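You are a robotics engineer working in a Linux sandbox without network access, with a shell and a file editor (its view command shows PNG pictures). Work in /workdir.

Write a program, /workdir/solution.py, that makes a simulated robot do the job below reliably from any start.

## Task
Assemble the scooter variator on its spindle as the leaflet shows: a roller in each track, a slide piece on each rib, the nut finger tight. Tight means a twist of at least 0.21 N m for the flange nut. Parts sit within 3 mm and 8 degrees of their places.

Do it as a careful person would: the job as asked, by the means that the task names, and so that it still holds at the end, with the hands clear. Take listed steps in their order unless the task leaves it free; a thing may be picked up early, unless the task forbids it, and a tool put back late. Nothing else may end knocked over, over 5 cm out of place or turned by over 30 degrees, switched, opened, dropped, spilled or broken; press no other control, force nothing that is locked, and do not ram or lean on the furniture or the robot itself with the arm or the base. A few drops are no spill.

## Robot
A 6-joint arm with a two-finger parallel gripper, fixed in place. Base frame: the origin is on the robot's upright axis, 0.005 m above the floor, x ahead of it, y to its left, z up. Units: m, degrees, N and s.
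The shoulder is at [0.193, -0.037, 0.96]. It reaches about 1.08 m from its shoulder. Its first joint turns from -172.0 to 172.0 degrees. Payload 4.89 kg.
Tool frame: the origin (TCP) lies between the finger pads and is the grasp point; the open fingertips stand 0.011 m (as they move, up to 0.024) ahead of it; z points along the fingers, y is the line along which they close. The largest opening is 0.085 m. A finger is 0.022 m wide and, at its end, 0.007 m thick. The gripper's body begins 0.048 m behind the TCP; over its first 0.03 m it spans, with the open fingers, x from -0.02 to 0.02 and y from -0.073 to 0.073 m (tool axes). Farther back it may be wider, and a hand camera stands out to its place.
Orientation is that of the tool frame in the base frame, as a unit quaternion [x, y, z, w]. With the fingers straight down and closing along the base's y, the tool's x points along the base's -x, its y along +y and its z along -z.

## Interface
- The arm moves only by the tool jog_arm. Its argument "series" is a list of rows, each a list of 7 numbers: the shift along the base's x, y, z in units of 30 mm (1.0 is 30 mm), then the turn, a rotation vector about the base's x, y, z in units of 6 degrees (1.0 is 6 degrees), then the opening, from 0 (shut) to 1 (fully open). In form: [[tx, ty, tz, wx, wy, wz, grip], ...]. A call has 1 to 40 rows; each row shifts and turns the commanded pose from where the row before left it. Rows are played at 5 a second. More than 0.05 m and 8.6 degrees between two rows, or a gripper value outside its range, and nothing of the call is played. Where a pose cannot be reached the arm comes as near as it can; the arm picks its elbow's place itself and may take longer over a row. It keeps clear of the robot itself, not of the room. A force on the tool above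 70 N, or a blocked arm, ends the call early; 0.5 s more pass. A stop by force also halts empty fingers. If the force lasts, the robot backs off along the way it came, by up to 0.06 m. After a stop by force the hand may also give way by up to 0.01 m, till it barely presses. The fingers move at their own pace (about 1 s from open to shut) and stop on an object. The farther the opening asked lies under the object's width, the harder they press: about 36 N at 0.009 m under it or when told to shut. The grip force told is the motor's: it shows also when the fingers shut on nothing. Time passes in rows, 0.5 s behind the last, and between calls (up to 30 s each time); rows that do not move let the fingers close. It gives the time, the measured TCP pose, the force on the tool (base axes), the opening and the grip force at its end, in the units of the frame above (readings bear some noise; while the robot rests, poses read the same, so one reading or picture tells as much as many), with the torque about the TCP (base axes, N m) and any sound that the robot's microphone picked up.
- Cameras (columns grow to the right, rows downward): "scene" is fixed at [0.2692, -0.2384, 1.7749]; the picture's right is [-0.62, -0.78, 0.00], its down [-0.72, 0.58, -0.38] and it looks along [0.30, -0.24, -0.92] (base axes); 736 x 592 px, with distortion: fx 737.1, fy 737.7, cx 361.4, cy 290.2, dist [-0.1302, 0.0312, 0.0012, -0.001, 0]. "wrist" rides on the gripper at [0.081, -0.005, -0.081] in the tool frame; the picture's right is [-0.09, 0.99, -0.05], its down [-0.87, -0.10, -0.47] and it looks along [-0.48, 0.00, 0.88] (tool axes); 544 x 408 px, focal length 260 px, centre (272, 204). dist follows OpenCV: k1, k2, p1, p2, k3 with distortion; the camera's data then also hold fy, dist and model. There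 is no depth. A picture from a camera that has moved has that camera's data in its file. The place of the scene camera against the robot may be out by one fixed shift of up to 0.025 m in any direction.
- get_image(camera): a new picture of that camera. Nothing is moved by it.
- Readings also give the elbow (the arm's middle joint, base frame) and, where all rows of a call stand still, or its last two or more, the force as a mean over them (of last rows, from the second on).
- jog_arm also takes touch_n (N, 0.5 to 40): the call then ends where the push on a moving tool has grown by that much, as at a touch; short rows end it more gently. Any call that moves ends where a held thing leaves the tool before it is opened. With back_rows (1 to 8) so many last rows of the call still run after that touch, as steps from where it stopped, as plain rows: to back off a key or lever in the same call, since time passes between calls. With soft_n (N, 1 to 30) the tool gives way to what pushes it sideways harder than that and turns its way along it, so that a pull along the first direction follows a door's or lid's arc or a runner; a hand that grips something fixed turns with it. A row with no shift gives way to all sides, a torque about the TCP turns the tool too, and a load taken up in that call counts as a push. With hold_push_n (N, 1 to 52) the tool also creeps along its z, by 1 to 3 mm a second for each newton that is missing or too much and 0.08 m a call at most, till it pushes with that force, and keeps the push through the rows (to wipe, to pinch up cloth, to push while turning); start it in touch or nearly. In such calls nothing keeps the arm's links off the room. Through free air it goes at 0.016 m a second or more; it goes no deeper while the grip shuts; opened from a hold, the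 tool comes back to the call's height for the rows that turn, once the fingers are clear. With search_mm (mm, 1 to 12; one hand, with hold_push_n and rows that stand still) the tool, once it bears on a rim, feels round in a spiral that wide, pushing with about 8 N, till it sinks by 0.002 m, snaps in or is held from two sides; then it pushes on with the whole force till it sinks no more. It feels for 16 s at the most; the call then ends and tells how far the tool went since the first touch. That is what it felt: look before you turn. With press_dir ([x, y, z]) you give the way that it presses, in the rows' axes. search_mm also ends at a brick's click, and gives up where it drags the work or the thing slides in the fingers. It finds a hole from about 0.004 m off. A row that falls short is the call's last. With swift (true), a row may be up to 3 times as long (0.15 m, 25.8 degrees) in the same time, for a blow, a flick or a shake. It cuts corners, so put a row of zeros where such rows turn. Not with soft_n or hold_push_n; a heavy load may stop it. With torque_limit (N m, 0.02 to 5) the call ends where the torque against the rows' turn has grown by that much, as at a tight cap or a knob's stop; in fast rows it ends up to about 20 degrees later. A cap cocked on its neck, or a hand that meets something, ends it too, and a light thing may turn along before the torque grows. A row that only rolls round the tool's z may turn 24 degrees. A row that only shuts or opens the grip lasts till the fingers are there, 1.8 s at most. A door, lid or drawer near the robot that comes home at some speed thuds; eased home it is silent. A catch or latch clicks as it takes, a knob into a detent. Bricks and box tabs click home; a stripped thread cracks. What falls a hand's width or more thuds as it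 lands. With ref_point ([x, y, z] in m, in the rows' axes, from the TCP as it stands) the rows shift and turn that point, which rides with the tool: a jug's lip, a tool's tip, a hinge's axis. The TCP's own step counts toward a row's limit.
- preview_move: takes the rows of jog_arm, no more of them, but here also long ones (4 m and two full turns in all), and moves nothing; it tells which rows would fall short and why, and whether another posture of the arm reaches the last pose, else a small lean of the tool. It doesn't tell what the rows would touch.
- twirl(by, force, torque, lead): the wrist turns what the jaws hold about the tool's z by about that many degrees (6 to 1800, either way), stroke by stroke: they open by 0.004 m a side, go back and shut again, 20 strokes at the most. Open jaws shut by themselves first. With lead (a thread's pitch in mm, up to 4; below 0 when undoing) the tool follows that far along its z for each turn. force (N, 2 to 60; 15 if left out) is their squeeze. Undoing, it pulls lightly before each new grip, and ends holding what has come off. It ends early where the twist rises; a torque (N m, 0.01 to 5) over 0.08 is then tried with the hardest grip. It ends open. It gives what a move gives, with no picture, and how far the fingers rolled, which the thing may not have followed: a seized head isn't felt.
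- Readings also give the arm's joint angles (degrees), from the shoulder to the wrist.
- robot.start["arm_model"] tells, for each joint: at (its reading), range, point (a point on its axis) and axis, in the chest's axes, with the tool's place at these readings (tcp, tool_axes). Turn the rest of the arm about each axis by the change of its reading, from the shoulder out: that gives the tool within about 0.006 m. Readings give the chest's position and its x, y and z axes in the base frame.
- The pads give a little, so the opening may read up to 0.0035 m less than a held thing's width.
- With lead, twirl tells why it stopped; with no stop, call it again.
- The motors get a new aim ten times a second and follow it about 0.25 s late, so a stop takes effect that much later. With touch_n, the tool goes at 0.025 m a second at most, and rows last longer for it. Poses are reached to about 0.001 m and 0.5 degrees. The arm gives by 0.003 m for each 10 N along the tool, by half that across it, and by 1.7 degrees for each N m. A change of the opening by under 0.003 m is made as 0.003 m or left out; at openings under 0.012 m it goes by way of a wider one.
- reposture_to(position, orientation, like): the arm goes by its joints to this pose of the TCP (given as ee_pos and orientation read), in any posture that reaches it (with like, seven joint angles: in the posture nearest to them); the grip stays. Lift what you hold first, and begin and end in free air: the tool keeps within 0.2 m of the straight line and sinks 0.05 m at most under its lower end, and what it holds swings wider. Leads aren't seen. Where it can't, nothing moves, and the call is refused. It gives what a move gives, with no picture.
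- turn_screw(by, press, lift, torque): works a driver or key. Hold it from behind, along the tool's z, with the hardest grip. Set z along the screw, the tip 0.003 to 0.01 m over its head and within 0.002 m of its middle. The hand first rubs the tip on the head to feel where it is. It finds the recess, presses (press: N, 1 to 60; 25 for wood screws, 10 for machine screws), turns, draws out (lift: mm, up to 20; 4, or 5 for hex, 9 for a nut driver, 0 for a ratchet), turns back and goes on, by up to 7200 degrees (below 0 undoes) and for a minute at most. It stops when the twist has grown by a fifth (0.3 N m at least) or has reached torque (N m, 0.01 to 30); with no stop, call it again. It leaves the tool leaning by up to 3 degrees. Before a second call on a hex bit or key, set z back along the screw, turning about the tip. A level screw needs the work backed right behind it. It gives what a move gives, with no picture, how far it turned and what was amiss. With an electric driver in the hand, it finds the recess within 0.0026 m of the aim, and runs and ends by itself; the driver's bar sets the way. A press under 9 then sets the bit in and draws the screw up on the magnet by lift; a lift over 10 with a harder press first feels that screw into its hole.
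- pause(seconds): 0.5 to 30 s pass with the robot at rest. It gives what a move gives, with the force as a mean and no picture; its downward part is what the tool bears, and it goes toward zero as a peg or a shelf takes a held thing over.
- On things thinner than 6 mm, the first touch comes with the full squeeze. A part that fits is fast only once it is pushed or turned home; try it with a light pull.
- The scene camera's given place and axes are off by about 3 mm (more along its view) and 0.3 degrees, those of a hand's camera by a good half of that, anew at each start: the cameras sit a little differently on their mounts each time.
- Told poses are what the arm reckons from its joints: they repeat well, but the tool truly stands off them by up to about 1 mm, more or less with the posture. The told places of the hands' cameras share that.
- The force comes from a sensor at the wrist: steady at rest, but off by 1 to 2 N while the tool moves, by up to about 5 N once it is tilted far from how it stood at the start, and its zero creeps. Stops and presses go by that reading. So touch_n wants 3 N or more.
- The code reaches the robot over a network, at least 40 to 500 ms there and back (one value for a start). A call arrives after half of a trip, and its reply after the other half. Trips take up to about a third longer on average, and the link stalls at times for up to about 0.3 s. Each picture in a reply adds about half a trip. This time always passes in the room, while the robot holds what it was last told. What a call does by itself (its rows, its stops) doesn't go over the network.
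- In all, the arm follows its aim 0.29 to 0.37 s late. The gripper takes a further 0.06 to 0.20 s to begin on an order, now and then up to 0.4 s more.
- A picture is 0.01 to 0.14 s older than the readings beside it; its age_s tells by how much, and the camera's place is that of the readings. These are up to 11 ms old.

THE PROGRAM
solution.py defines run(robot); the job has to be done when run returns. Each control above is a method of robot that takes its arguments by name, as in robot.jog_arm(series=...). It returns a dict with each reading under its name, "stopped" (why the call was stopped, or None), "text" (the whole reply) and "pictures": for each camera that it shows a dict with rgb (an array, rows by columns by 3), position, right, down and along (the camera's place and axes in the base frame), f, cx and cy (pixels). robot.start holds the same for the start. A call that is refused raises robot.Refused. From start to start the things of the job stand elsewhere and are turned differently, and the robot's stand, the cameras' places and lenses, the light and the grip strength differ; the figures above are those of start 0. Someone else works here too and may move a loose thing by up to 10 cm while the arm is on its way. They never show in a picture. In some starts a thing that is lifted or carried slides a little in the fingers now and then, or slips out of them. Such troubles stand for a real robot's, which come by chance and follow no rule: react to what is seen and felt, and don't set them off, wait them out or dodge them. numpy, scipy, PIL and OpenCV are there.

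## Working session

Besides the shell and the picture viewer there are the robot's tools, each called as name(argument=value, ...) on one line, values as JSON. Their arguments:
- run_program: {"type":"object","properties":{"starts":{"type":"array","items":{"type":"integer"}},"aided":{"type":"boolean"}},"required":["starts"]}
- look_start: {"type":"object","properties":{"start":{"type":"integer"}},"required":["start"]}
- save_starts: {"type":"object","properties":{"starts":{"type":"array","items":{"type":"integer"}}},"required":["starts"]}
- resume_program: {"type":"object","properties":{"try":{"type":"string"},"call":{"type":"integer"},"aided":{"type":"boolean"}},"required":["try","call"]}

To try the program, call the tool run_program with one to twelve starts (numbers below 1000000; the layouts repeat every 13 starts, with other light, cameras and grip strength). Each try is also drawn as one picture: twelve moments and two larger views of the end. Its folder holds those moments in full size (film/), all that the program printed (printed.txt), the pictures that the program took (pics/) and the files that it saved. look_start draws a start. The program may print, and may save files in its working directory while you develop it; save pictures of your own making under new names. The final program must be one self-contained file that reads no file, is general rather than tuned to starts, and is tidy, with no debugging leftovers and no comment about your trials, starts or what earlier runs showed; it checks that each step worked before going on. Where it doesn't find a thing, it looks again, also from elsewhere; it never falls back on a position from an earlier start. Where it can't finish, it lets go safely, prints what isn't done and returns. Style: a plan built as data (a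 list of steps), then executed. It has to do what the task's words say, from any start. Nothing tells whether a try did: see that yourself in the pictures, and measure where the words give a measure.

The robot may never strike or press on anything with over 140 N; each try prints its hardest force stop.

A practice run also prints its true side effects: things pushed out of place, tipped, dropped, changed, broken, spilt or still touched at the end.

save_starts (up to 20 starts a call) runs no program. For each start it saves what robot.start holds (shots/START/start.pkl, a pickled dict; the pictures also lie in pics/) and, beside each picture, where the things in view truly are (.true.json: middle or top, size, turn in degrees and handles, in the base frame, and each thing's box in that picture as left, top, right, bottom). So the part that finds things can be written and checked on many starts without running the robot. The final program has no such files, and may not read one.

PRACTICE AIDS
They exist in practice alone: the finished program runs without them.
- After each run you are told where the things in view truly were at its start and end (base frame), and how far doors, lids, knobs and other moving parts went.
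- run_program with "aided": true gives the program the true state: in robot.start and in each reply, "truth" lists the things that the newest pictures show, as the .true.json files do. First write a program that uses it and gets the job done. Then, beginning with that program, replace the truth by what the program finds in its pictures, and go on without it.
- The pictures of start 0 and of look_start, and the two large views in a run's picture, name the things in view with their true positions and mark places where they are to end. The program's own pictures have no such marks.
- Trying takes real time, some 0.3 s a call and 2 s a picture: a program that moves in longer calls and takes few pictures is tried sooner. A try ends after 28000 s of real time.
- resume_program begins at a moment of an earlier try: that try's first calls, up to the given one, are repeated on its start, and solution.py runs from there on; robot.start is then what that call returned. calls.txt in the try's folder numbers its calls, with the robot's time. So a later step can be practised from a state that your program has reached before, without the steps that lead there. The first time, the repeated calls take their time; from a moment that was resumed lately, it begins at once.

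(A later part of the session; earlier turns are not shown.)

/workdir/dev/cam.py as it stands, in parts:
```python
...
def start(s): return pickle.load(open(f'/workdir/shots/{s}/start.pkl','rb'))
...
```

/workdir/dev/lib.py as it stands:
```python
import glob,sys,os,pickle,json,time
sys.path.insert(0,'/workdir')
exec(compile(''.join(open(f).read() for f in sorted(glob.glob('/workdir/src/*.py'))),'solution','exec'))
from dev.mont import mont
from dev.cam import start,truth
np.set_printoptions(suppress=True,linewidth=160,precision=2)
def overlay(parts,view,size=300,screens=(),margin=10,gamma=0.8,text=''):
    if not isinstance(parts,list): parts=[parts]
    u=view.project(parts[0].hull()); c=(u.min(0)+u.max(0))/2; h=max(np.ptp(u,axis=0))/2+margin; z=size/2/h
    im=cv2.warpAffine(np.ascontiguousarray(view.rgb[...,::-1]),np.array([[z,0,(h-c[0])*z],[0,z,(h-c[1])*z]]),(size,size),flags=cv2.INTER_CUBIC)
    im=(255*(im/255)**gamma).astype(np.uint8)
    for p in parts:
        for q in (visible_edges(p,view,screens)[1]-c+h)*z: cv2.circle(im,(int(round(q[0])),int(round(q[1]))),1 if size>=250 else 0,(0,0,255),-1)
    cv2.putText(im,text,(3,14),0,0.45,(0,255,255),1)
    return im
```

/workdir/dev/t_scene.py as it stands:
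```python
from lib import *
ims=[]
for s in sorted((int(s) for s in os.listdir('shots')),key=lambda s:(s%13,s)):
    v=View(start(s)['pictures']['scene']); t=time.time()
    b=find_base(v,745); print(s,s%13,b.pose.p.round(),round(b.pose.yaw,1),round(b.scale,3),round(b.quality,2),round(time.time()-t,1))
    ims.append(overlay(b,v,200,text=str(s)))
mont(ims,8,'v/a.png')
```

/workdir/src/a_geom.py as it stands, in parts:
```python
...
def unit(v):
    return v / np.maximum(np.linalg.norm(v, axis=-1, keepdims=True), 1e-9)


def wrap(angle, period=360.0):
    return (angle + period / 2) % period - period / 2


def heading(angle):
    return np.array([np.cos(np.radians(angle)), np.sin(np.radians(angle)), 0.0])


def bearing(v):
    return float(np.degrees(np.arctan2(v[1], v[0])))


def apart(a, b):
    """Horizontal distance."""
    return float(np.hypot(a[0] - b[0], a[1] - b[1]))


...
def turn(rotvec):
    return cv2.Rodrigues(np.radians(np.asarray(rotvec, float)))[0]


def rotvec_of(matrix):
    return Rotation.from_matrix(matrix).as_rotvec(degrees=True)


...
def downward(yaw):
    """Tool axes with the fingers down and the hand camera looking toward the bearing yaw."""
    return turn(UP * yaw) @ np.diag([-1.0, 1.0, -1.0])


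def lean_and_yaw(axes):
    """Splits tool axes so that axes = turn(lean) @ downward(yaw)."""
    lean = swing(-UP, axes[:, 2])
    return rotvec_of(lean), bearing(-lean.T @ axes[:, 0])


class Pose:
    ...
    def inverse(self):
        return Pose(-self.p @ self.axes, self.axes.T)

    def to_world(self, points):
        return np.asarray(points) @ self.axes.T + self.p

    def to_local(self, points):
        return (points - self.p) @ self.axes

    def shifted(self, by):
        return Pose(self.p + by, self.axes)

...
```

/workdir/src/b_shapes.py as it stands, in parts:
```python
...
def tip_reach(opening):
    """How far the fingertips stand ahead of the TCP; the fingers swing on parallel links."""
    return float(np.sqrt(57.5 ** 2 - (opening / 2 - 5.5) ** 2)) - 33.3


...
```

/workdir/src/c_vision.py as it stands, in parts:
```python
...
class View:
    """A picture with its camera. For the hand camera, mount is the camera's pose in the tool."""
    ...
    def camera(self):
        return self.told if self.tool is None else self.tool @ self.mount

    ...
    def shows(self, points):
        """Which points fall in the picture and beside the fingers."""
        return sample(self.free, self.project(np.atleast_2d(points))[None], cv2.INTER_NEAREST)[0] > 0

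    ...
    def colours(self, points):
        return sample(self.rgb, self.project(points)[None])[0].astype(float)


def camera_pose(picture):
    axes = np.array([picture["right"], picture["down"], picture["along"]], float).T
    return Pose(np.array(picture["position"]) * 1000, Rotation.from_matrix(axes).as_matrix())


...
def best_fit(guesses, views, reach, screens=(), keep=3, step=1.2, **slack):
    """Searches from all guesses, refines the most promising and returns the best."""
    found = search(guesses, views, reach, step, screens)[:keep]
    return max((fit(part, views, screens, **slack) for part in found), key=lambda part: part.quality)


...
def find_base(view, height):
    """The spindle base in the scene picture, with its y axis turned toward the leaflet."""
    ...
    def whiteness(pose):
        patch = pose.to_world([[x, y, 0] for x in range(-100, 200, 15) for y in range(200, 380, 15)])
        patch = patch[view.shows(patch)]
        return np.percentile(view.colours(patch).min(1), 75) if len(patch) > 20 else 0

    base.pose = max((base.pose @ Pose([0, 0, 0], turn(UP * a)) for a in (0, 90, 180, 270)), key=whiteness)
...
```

View /workdir/v/b.png

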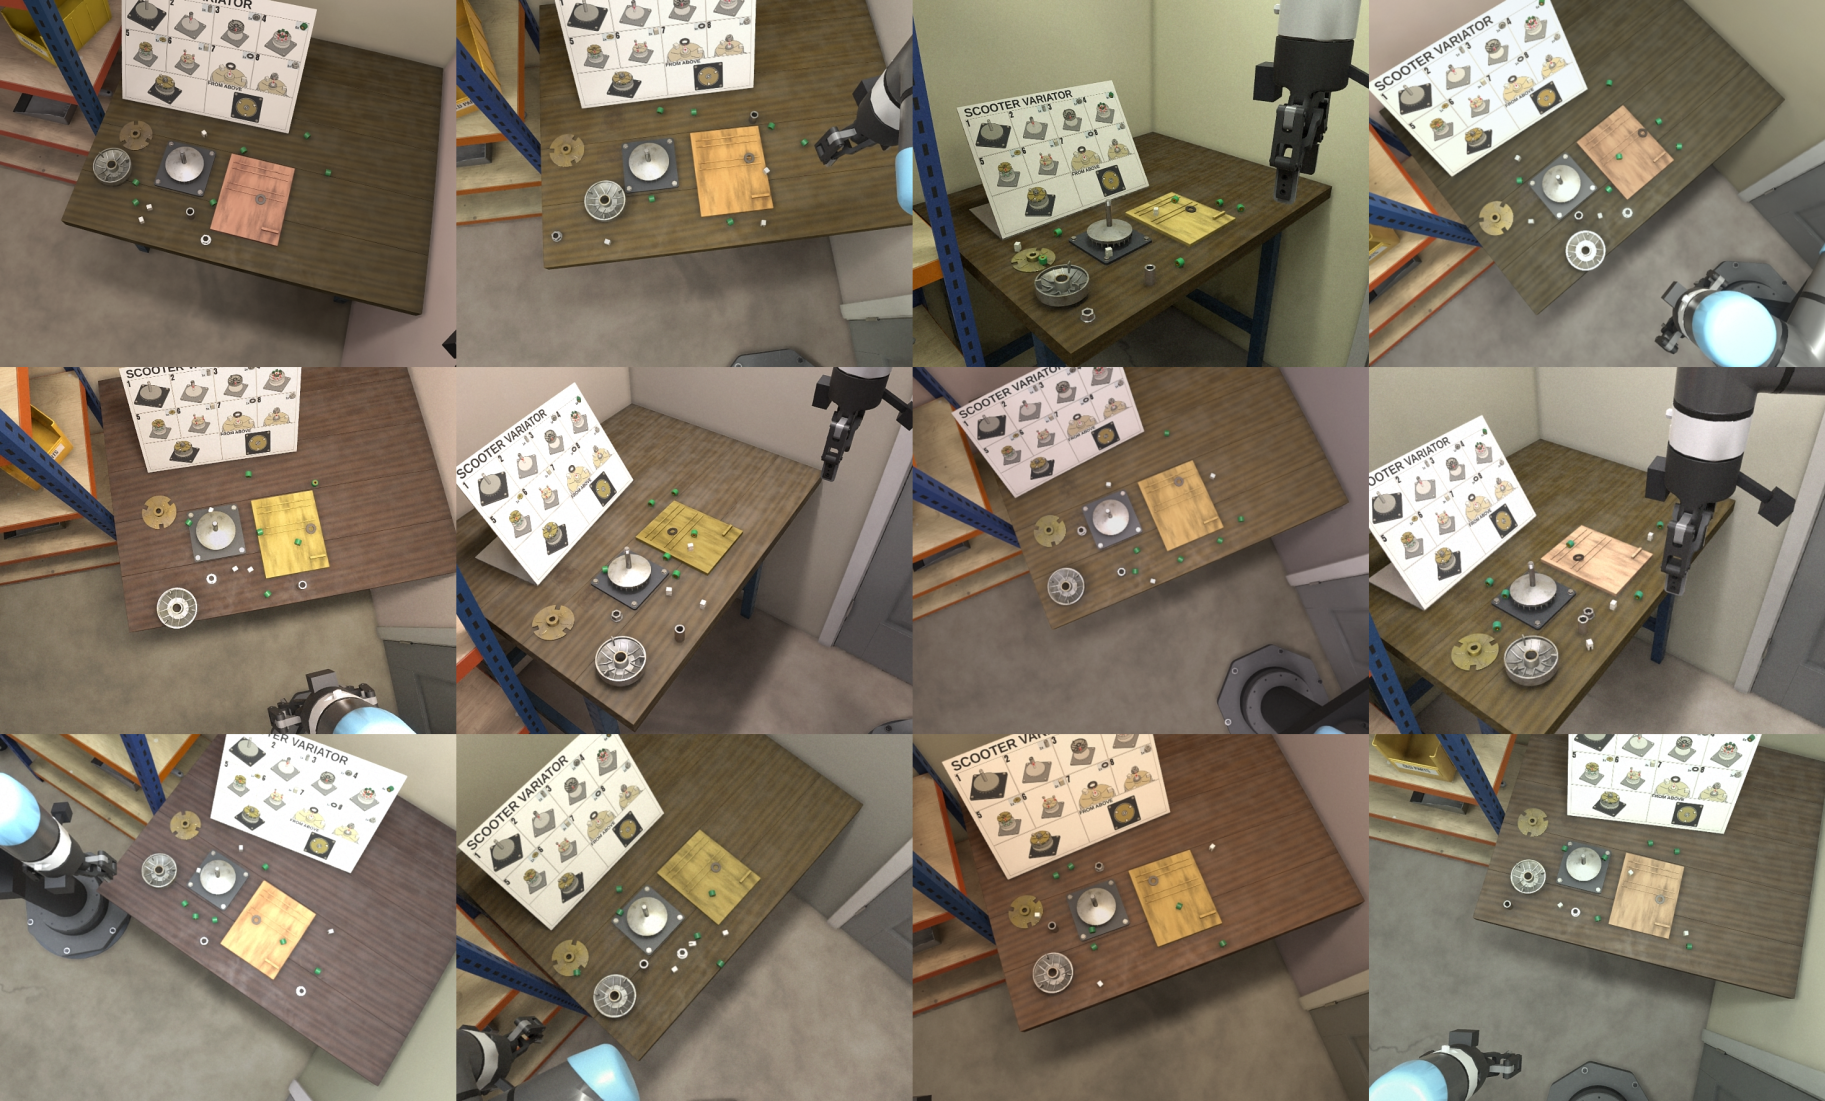

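```bash
cd /workdir && python - <<'E'
s=open('src/c_vision.py').read()
s=s.replace("""        patch = patch[view.shows(patch)]
        return np.percentile(view.colours(patch).min(1), 75) if len(patch) > 20 else 0
""","""        return np.mean(view.colours(patch).min(1) ** 2)
""")
open('src/c_vision.py','w').write(s)
E
python dev/t_scene.py | awk '{print $1,$2,$(NF-3),$(NF-1)}' | tr '\n' ';'; cd dev; python - <<'E'
from lib import *
import pprint
pprint.pprint(start(3)['arm_model'],width=200)
for s in range(13):
    st=start(s); print(s,st['ee_pos'],st['chest position'],st['chest axes'],st['joint angles'])
print(start(3).keys()); print({k:v for k,v in start(3)['pictures']['wrist'].items() if k!='rgb'})
E
```

```text
0 0 -143.5 0.86;13 0 -143.7 0.86;1300 0 -143.4 0.8;1 1 -99.2 0.89;14 1 -99.5 0.86;1301 1 -99.4 0.86;2 2 -104.1 0.82;15 2 -104.5 0.89;1302 2 -104.3 0.85;3 3 -99.2 0.88;16 3 -99.9 0.83;1303 3 -99.6 0.82;4 4 -92.8 0.86;17 4 -92.6 0.87;1304 4 -92.6 0.84;5 5 -94.8 0.89;18 5 -94.6 0.89;1305 5 -95.2 0.83;6 6 -96.4 0.86;19 6 -96.6 0.87;1306 6 -96.7 0.88;7 7 -100.0 0.88;20 7 -99.9 0.88;1307 7 -99.9 0.85;8 8 51.9 0.86;21 8 51.4 0.88;1308 8 51.5 0.89;9 9 -91.8 0.88;22 9 -91.4 0.87;1309 9 -91.0 0.85;130009 9 -91.6 0.89;10 10 -75.5 0.88;23 10 -75.6 0.87;1310 10 -75.3 0.89;11 11 -102.2 0.85;24 11 -102.3 0.86;1311 11 -102.4 0.85;12 12 -90.7 0.85;25 12 -90.6 0.83;1312 12 -90.1 0.82;{'at': [8.57, -13.27, 0.0, 119.11, 105.81, 90.01, 8.57],
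 'axis': [[0.0, 0.0, 1.0], [-0.149, 0.9888, 0.0], [0.0, 0.0, 0.0], [-0.149, 0.9888, 0.0], [0.149, -0.9888, 0.0], [-0.9888, -0.149, 0.0003], [-0.0003, -0.0003, -1.0]],
 'point': [[0.06, 0.0, 0.0], [0.0394, 0.1365, 0.0], [0.0394, 0.1365, 0.0], [-0.0375, -0.0076, 0.4136], [0.3354, 0.0486, 0.3067], [0.3165, 0.1742, 0.3067], [0.4153, 0.189, 0.2067]],
 'range': [[-170.0, 170.0], [-95.0, 112.0], [0.0, 0.0], [2.0, 164.0], [-66.0, 273.0], [-170.0, 170.0], [-175.0, 175.0]],
 'slides': [False, False, False, False, False, False, False],
 'tcp': [0.4153, 0.189, 0.0646],
 'tool_axes': [[-1.0, 0.0, 0.0003], [0.0, 1.0, -0.0003], [-0.0003, -0.0003, -1.0]]}
0 [0.0696, -0.469, 1.0989] [-0.0002, 0.0, 0.9598] [[1.0, 0.0, 0.0], [0.0, 1.0, 0.0], [0.0, 0.0, 1.0]] [-105.4, -5.4, 0.0, 101.5, 96.1, 90.0, -105.4]
1 [0.5504, -0.1053, 1.1134] [-0.0001, 0.0001, 0.9601] [[1.0, 0.0, 0.0], [0.0, 1.0, 0.0], [0.0, 0.0, 1.0]] [-27.6, -1.0, 0.0, 95.3, 94.2, 90.0, -27.6]
2 [0.4078, 0.2283, 1.0362] [-0.0002, -0.0, 0.9601] [[1.0, 0.0, 0.0], [0.0, 1.0, 0.0], [0.0, 0.0, 1.0]] [14.5, -11.6, 0.0, 116.1, 104.5, 90.0, 14.5]
3 [0.4154, 0.1889, 1.0247] [-0.0001, -0.0001, 0.9601] [[1.0, 0.0, 0.0], [0.0, 1.0, 0.0], [0.0, 0.0, 1.0]] [8.6, -13.3, 0.0, 119.1, 105.8, 90.0, 8.6]
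4 [0.4299, 0.1867, 1.0893] [0.0001, 0.0, 0.96] [[1.0, 0.0, 0.0], [0.0, 1.0, 0.0], [0.0, 0.0, 1.0]] [7.9, -13.3, 0.0, 109.5, 96.3, 90.0, 7.9]
5 [0.5562, 0.0656, 1.0796] [0.0001, -0.0002, 0.96] [[1.0, 0.0001, 0.0], [-0.0001, 1.0, 0.0], [0.0, 0.0, 1.0]] [-8.0, -0.6, 0.0, 99.9, 99.3, 90.1, -8.0]
6 [0.3724, 0.3442, 1.1262] [0.0, 0.0001, 0.96] [[1.0, -0.0001, 0.0], [0.0001, 1.0, 0.0], [0.0, 0.0, 1.0]] [31.0, -6.3, 0.0, 98.4, 92.1, 90.0, 31.1]
7 [0.4997, 0.3296, 1.0482] [0.0, 0.0, 0.9601] [[1.0, 0.0004, 0.0], [-0.0004, 1.0, 0.0], [0.0, 0.0, 1.0]] [22.7, 7.0, 0.0, 96.5, 103.5, 90.0, 22.6]
8 [0.2204, 0.397, 1.0388] [0.0, 0.0001, 0.9601] [[1.0, 0.0, 0.0], [0.0, 1.0, 0.0], [0.0, 0.0, 1.0]] [49.8, -9.9, 0.0, 114.3, 104.5, 90.0, 49.8]
9 [0.5383, -0.0548, 1.0406] [-0.0, 0.0, 0.9599] [[1.0, 0.0, 0.0], [0.0, 1.0, 0.0], [0.0, 0.0, 1.0]] [-22.7, -2.2, 0.0, 107.3, 105.1, 90.0, -22.7]
10 [0.3938, 0.3047, 1.0781] [-0.0001, 0.0001, 0.9599] [[1.0, 0.0, 0.0], [0.0, 1.0, 0.0], [0.0, 0.0, 1.0]] [25.1, -7.5, 0.0, 106.5, 99.0, 90.0, 25.2]
11 [0.427, 0.22, 1.0803] [0.0, -0.0, 0.9603] [[1.0, 0.0, 0.0], [0.0, 1.0, 0.0], [0.0, 0.0, 1.0]] [12.7, -11.2, 0.0, 109.2, 98.2, 90.0, 12.7]
12 [0.3933, 0.5002, 1.0597] [-0.0001, 0.0, 0.96] [[1.0, 0.0003, 0.0], [-0.0003, 1.0, 0.0], [0.0, 0.0, 1.0]] [43.4, 13.6, 0.0, 86.8, 100.5, 90.0, 43.3]
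dict_keys(['stopped', 'text', 'clock', 'ee_pos', 'orientation', 'ft_force', 'wrist_torque', 'opening', 'grasp_force', 'joint angles', 'elbow', 'chest position', 'chest axes', 'pictures', 'arm_model'])
{'position': array([0.34, 0.19, 1.11]), 'right': array([0.01, 1.  , 0.02]), 'down': array([ 0.93, -0.02,  0.36]), 'along': array([ 0.36,  0.01, -0.93]), 'f': 275.4, 'cx': 272.0, 'cy': 204.0, 'age_s': 0.14}
```

```bash
cd /workdir && cat > src/d_arm.py <<'E'

# ------------------------------------------------------------------ the arm

ROW_SHIFT, ROW_TURN = 30.0, 6.0       # the units of a row
MAX_ROWS, MAX_ROLL = 40, 168.0


class Links:
    """What the arm can reach, from the joint model given at the start."""

    def __init__(self, start):
        model = start["arm_model"]
        point, axis = np.array(model["point"]) * 1000, np.array(model["axis"])
        self.shoulder = point[0] + np.array(start["chest position"]) * 1000
        self.length = sum(np.linalg.norm(np.cross(point[b] - point[a], axis[1])) for a, b in ((1, 3), (3, 4)))
        self.aside = (point[6] - point[0]) @ axis[1]
        self.wrist = abs((point[6] - point[5]) @ axis[5])
        self.hand = (np.array(model["tcp"]) * 1000 - point[5]) @ axis[6]

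    def facing(self, tool):
        """The first joint's angle."""
        centre = tool.p - self.hand * tool.axes[:, 2] - self.shoulder
        return bearing(centre) - np.degrees(np.arcsin(min(1, self.aside / np.hypot(*centre[:2]))))

    def roll(self, tool):
        """How far the last joint stands from the middle of its range."""
        return wrap(lean_and_yaw(tool.axes)[1] - self.facing(tool))

    def slack(self, tool):
        """How much farther the arm could stretch."""
        z, side = tool.axes[:, 2], heading(self.facing(tool) + 90)
        end = tool.p - self.hand * z - self.wrist * unit(np.cross(z, side)) - self.aside * side
        return self.length - np.linalg.norm(end - self.shoulder)

    def reaches(self, tool):
        return self.slack(tool) > 8 and abs(self.roll(tool)) < MAX_ROLL

    def nearest(self, tool):
        """The pose, drawn toward the robot and turned until it is within reach."""
        while self.slack(tool) < 10 and apart(tool.p, self.shoulder) > 300:
            tool = tool.shifted(3 * heading(bearing(self.shoulder - tool.p)))
        roll = self.roll(tool)
        return Pose(tool.p, tool.axes @ turn(UP * (roll - np.clip(roll, -MAX_ROLL, MAX_ROLL))))


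class Arm:
    """The arm with its gripper and its hand camera."""

    def __init__(self, robot):
        self.robot, self.links = robot, Links(robot.start)
        self.reading = robot.start
        self.axes = Rotation.from_quat(robot.start["orientation"]).as_matrix()
        self.asked_opening = FULL_OPENING
        self.told_mount = self.pose.inverse() @ camera_pose(robot.start["pictures"]["wrist"])
        self.mount = self.told_mount.shifted(0)

    @property
    def pose(self):
        return Pose(np.array(self.reading["ee_pos"]) * 1000, self.axes)

    @property
    def opening(self):
        return float(np.clip(self.reading["opening"] * 1000, 0, FULL_OPENING))

    def call(self, control, **arguments):
        """Runs one of the robot's controls; returns why it stopped early, if it did."""
        self.reading = getattr(self.robot, control)(**arguments)
        told = Rotation.from_quat(self.reading["orientation"]).as_matrix()
        if np.linalg.norm(rotvec_of(told @ self.axes.T)) > 0.4:
            self.axes = told
        return self.reading["stopped"]

    def _row(self, shift=(0, 0, 0), rotvec=(0, 0, 0)):
        return [*(float(s / ROW_SHIFT) for s in shift), *(float(r / ROW_TURN) for r in rotvec),
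                float(np.clip(self.asked_opening / FULL_OPENING, 0, 1))]

    def _rows(self, start, goal, pace):
        """Rows along a straight line, with the hand turning the way that its last joint allows."""
        (lean, yaw), (end_lean, _) = lean_and_yaw(start.axes), lean_and_yaw(goal.axes)
        links = self.links
        spin = wrap(links.facing(goal) - links.facing(start)) + links.roll(goal) - links.roll(start)
        count = 1 + int(max(np.linalg.norm(goal.p - start.p) / pace,
                            (abs(spin) + np.linalg.norm(end_lean - lean)) / 8.4))
        poses = [Pose(start.p + (goal.p - start.p) * t,
                      turn(lean + (end_lean - lean) * t) @ downward(yaw + spin * t))
                 for t in np.linspace(0, 1, count + 1)]
        poses[1:-1] = [pose if links.slack(pose) > 4 else links.nearest(pose) for pose in poses[1:-1]]
        return [self._row(b.p - a.p, rotvec_of(b.axes @ a.axes.T)) for a, b in zip(poses, poses[1:])]

    def move(self, *goals, opening=None, pace=40.0, rest=0, **limits):
        """Moves through the goals at pace millimetres a row; returns why it stopped early."""
        if opening is not None:
            self.asked_opening = opening
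        rows = [row for a, b in zip((self.pose, *goals), goals) for row in self._rows(a, b, pace)]
        rows += [self._row()] * rest
        for first in range(0, len(rows), MAX_ROWS):
            stopped = self.call("jog_arm", series=rows[first:first + MAX_ROWS], **limits)
            if stopped:
                return stopped
        return None

    def feel(self, goal, force=4.0, pace=3.0):
        """Moves toward the goal until the hand or its load touches; returns the way left."""
        direction = unit(goal.p - self.pose.p)
        self.move(goal, pace=pace, touch_n=force)
        return float((goal.p - self.pose.p) @ direction)

    def settle(self, goal, within=0.2):
        """Brings the TCP exactly over the goal. The joints stick on tiny steps, so it hops."""
        for _ in range(5):
            if apart(self.pose.p, goal.p) < within:
                break
            self.move(goal.shifted(UP * 4), goal, pace=2.5)

    def grip(self, opening):
        self.move(opening=opening, rest=2)
        return self.opening

    def look(self):
        picture = self.robot.get_image(camera="wrist")["pictures"]["wrist"]
        seen_from = camera_pose(picture) @ self.told_mount.inverse()
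        tool = Pose(0.7 * self.pose.p + 0.3 * seen_from.p, seen_from.axes)
        return View(picture, tool, self.mount, self.opening)

E
cat > dev/tail_common.py <<'E'

# ---------------------------------------------------------------- DEV ONLY
import pickle as _pickle, time as _time, traceback as _tb
np.set_printoptions(suppress=True, linewidth=170, precision=2)
VIEWS = []
_look = Arm.look
def _logged_look(self):
    v = _look(self); v.index = len(VIEWS)
    VIEWS.append(dict(rgb=cv2.imencode('.png', v.rgb)[1], f=float(v.focal[0]), told=(v.told.p, v.told.axes), tool=(v.tool.p, v.tool.axes), opening=self.opening,
                      mount=(self.mount.p, self.mount.axes), clock=self.reading['clock'], truth=self.reading.get('truth')))
    return v
Arm.look = _logged_look
def _dump(**extra):
    _pickle.dump(dict(views=VIEWS, **extra), open('views.pkl', 'wb'))
E
cat > dev/tail_survey.py <<'E'
def run(robot):
    arm = Arm(robot)
    scene = View(robot.start["pictures"]["scene"])
    base = find_base(scene, 745)
    ahead = downward(base.pose.yaw + 90)
    spots = [(260, -150), (260, 0), (75, 0), (75, -150), (-110, -150), (-110, 0)]
    first = base.pose.to_local(arm.pose.p)
    arm.move(arm.links.nearest(Pose(base.pose.to_world([max(first[0], 75), first[1], max(first[2], 260)]), arm.axes)))
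    views = []
    for u, v in spots:
        print(arm.move(arm.links.nearest(Pose(base.pose.to_world([u, v, 215]), ahead))), end=' ')
        views.append(arm.look())
    ray = (base.pose.p - scene.camera.p) / (base.pose.p - scene.camera.p)[2]
    t=_time.time()
    b1 = best_fit([base.at(base.pose.shifted(ray * dz)) for dz in range(-40, 41, 4)], views, 45, step=1.5, shift=(5, 5, 5), growth=0.03)
    print(b1.pose.p, b1.pose.yaw, b1.scale, b1.quality, _time.time()-t)
    over = Pose(b1.pose.to_world(UP * 145), ahead)
    facing = arm.links.facing(over)
    for roll in (-135, -45, 45, 135):
        print(arm.move(arm.links.nearest(Pose(over.p, downward(facing + roll)))), end=' ')
        views.append(arm.look())
    m0 = arm.mount.shifted(0)
    b2 = fit(b1, views, shift=(5, 5, 5), growth=0.03, spans=(6, 5, 4, 3, 3, 2, 2, 1.5, 1.5, 1), mount=arm.mount)
    print(b2.pose.p, round(b2.pose.yaw,2), round(b2.scale,4), round(b2.quality,3), arm.mount.p - m0.p, rotvec_of(arm.mount.axes @ m0.axes.T))
    top = Pose(b2.pose.to_world(UP * (SPINDLE_TOP * b2.scale + tip_reach(0))), downward(facing))
    arm.move(top.shifted(UP * 25), opening=0)
    arm.move(top.shifted(UP * 7), rest=1)
    print('left', arm.feel(top.shifted(-UP * 6), force=3, pace=1) - 6, arm.reading['ft_force'], arm.reading['stopped'])
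    arm.move(top.shifted(UP * 30), opening=85)
    _dump(truth=robot.start.get('truth'), base=(b2.pose.p, b2.pose.axes, b2.scale), mount=(arm.mount.p, arm.mount.axes))
E
cat src/*.py dev/tail_common.py dev/tail_survey.py > solution.py; python -c "import solution"
```

```text
(no output)
```

run_program(starts=[3,8], aided=true)

```text
start 3: the program ran to its end; ended at 44 s after 25 calls; force stops 0; side effects: none; picture: runs/007_start3/film.png
truly, at the start (base frame, m): steel drive bush middle [0.696, 0.168, 0.761], turned -45.0 degrees; sliding pulley middle [0.629, 0.222, 0.764], turned 151.0 degrees; green roller middle [0.719, -0.013, 0.762], turned 49.0 degrees; green roller middle [0.62, -0.136, 0.752], turned -49.0 degrees; green roller middle [0.703, -0.156, 0.752], turned -19.0 degrees; green roller middle [0.872, -0.157, 0.752], turned 28.0 degrees; green roller middle [0.874, 0.196, 0.752], turned -44.0 degrees; green roller middle [0.686, 0.068, 0.752], turned 174.0 degrees; gold ramp plate middle [0.855, 0.305, 0.751], turned 137.0 degrees; white slide piece middle [0.658, 0.134, 0.752], turned -35.0 degrees; white slide piece middle [0.78, 0.254, 0.752], turned 41.0 degrees; white slide piece middle [0.917, 0.156, 0.752], turned 104.0 degrees; black thrust washer middle [0.714, -0.102, 0.757], turned -87.0 degrees; flange nut middle [0.612, 0.083, 0.75], turned -162.0 degrees
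truly, at the end (base frame, m): steel drive bush middle [0.696, 0.168, 0.761], turned -45.0 degrees; sliding pulley middle [0.629, 0.222, 0.764], turned 151.0 degrees; green roller middle [0.719, -0.013, 0.762], turned 49.0 degrees; green roller middle [0.872, -0.157, 0.752], turned 28.0 degrees; green roller middle [0.874, 0.196, 0.752], turned -44.0 degrees; green roller middle [0.686, 0.068, 0.752], turned 174.0 degrees; gold ramp plate middle [0.855, 0.305, 0.751], turned 137.0 degrees; white slide piece middle [0.658, 0.134, 0.752], turned -35.0 degrees; white slide piece middle [0.78, 0.254, 0.752], turned 41.0 degrees; white slide piece middle [0.917, 0.156, 0.752], turned 104.0 degrees; flange nut middle [0.612, 0.083, 0.75], turned -162.0 degrees; scooter variator leaflet middle [1.055, 0.072, 0.878], turned -105.0 degrees
None None None None None None [783.01 136.85 742.62] -99.4982283660496 1.0336913550560063 0.8491139791511952 1.5471632480621338
None None None None [781.95 135.08 742.91] -99.47 1.0334 0.857 [ 1.12 -2.18  0.  ] [-0.02 -0.08 -0.07]
left 0.5635797261064761 [0.2, -0.6, 0.6] stopped in row 9: the force on the tool changed by as much as was asked; the commanded pose now lies on the row's line, as far along as the tool got

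start 8: the program ran to its end; ended at 44 s after 25 calls; force stops 0; side effects: none; picture: runs/007_start8/film.png
truly, at the start (base frame, m): steel drive bush middle [0.315, 0.598, 0.752], turned -74.0 degrees; sliding pulley middle [0.123, 0.493, 0.754], turned 177.0 degrees; green roller middle [0.212, 0.553, 0.743], turned -59.0 degrees; green roller middle [0.128, 0.768, 0.743], turned 38.0 degrees; green roller middle [0.247, 0.579, 0.743], turned -94.0 degrees; green roller middle [0.406, 0.875, 0.743], turned 148.0 degrees; green roller middle [0.329, 0.794, 0.753], turned -76.0 degrees; green roller middle [0.259, 0.627, 0.743], turned 5.0 degrees; gold ramp plate middle [-0.007, 0.565, 0.742], turned 37.0 degrees; white slide piece middle [0.129, 0.594, 0.749], turned -21.0 degrees; white slide piece middle [0.072, 0.708, 0.743], turned 178.0 degrees; white slide piece middle [0.31, 0.919, 0.743], turned -80.0 degrees; black thrust washer middle [0.268, 0.732, 0.749], turned 40.0 degrees; flange nut middle [0.452, 0.829, 0.742], turned 164.0 degrees
truly, at the end (base frame, m): steel drive bush middle [0.315, 0.598, 0.752], turned -74.0 degrees; sliding pulley middle [0.123, 0.493, 0.754], turned 177.0 degrees; green roller middle [0.212, 0.553, 0.743], turned -59.0 degrees; green roller middle [0.128, 0.768, 0.743], turned 38.0 degrees; green roller middle [0.247, 0.579, 0.743], turned -94.0 degrees; green roller middle [0.406, 0.875, 0.743], turned 148.0 degrees; green roller middle [0.329, 0.794, 0.753], turned -76.0 degrees; green roller middle [0.259, 0.627, 0.743], turned 5.0 degrees; gold ramp plate middle [-0.007, 0.565, 0.742], turned 37.0 degrees; white slide piece middle [0.129, 0.594, 0.749], turned -21.0 degrees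; white slide piece middle [0.072, 0.708, 0.743], turned 178.0 degrees; white slide piece middle [0.31, 0.919, 0.743], turned -80.0 degrees; black thrust washer middle [0.268, 0.732, 0.749], turned 40.0 degrees; flange nut middle [0.452, 0.829, 0.742], turned 164.0 degrees; scooter variator leaflet middle [-0.013, 0.854, 0.862], turned 63.0 degrees
None None None None None None [150.7  642.68 735.25] 51.68191639612088 0.9901298044851743 0.7002665169344849 1.578761100769043
None None None None [152.54 642.74 736.21] 51.46 0.9895 0.744 [ 2.27 -2.42  0.  ] [-0.27 -0.15  0.1 ]
left -1.6072571778137066 [-0.4, 0.0, 0.0] stopped in row 13: the force on the tool changed by as much as was asked; the commanded pose now lies on the row's line, as far along as the tool got
```

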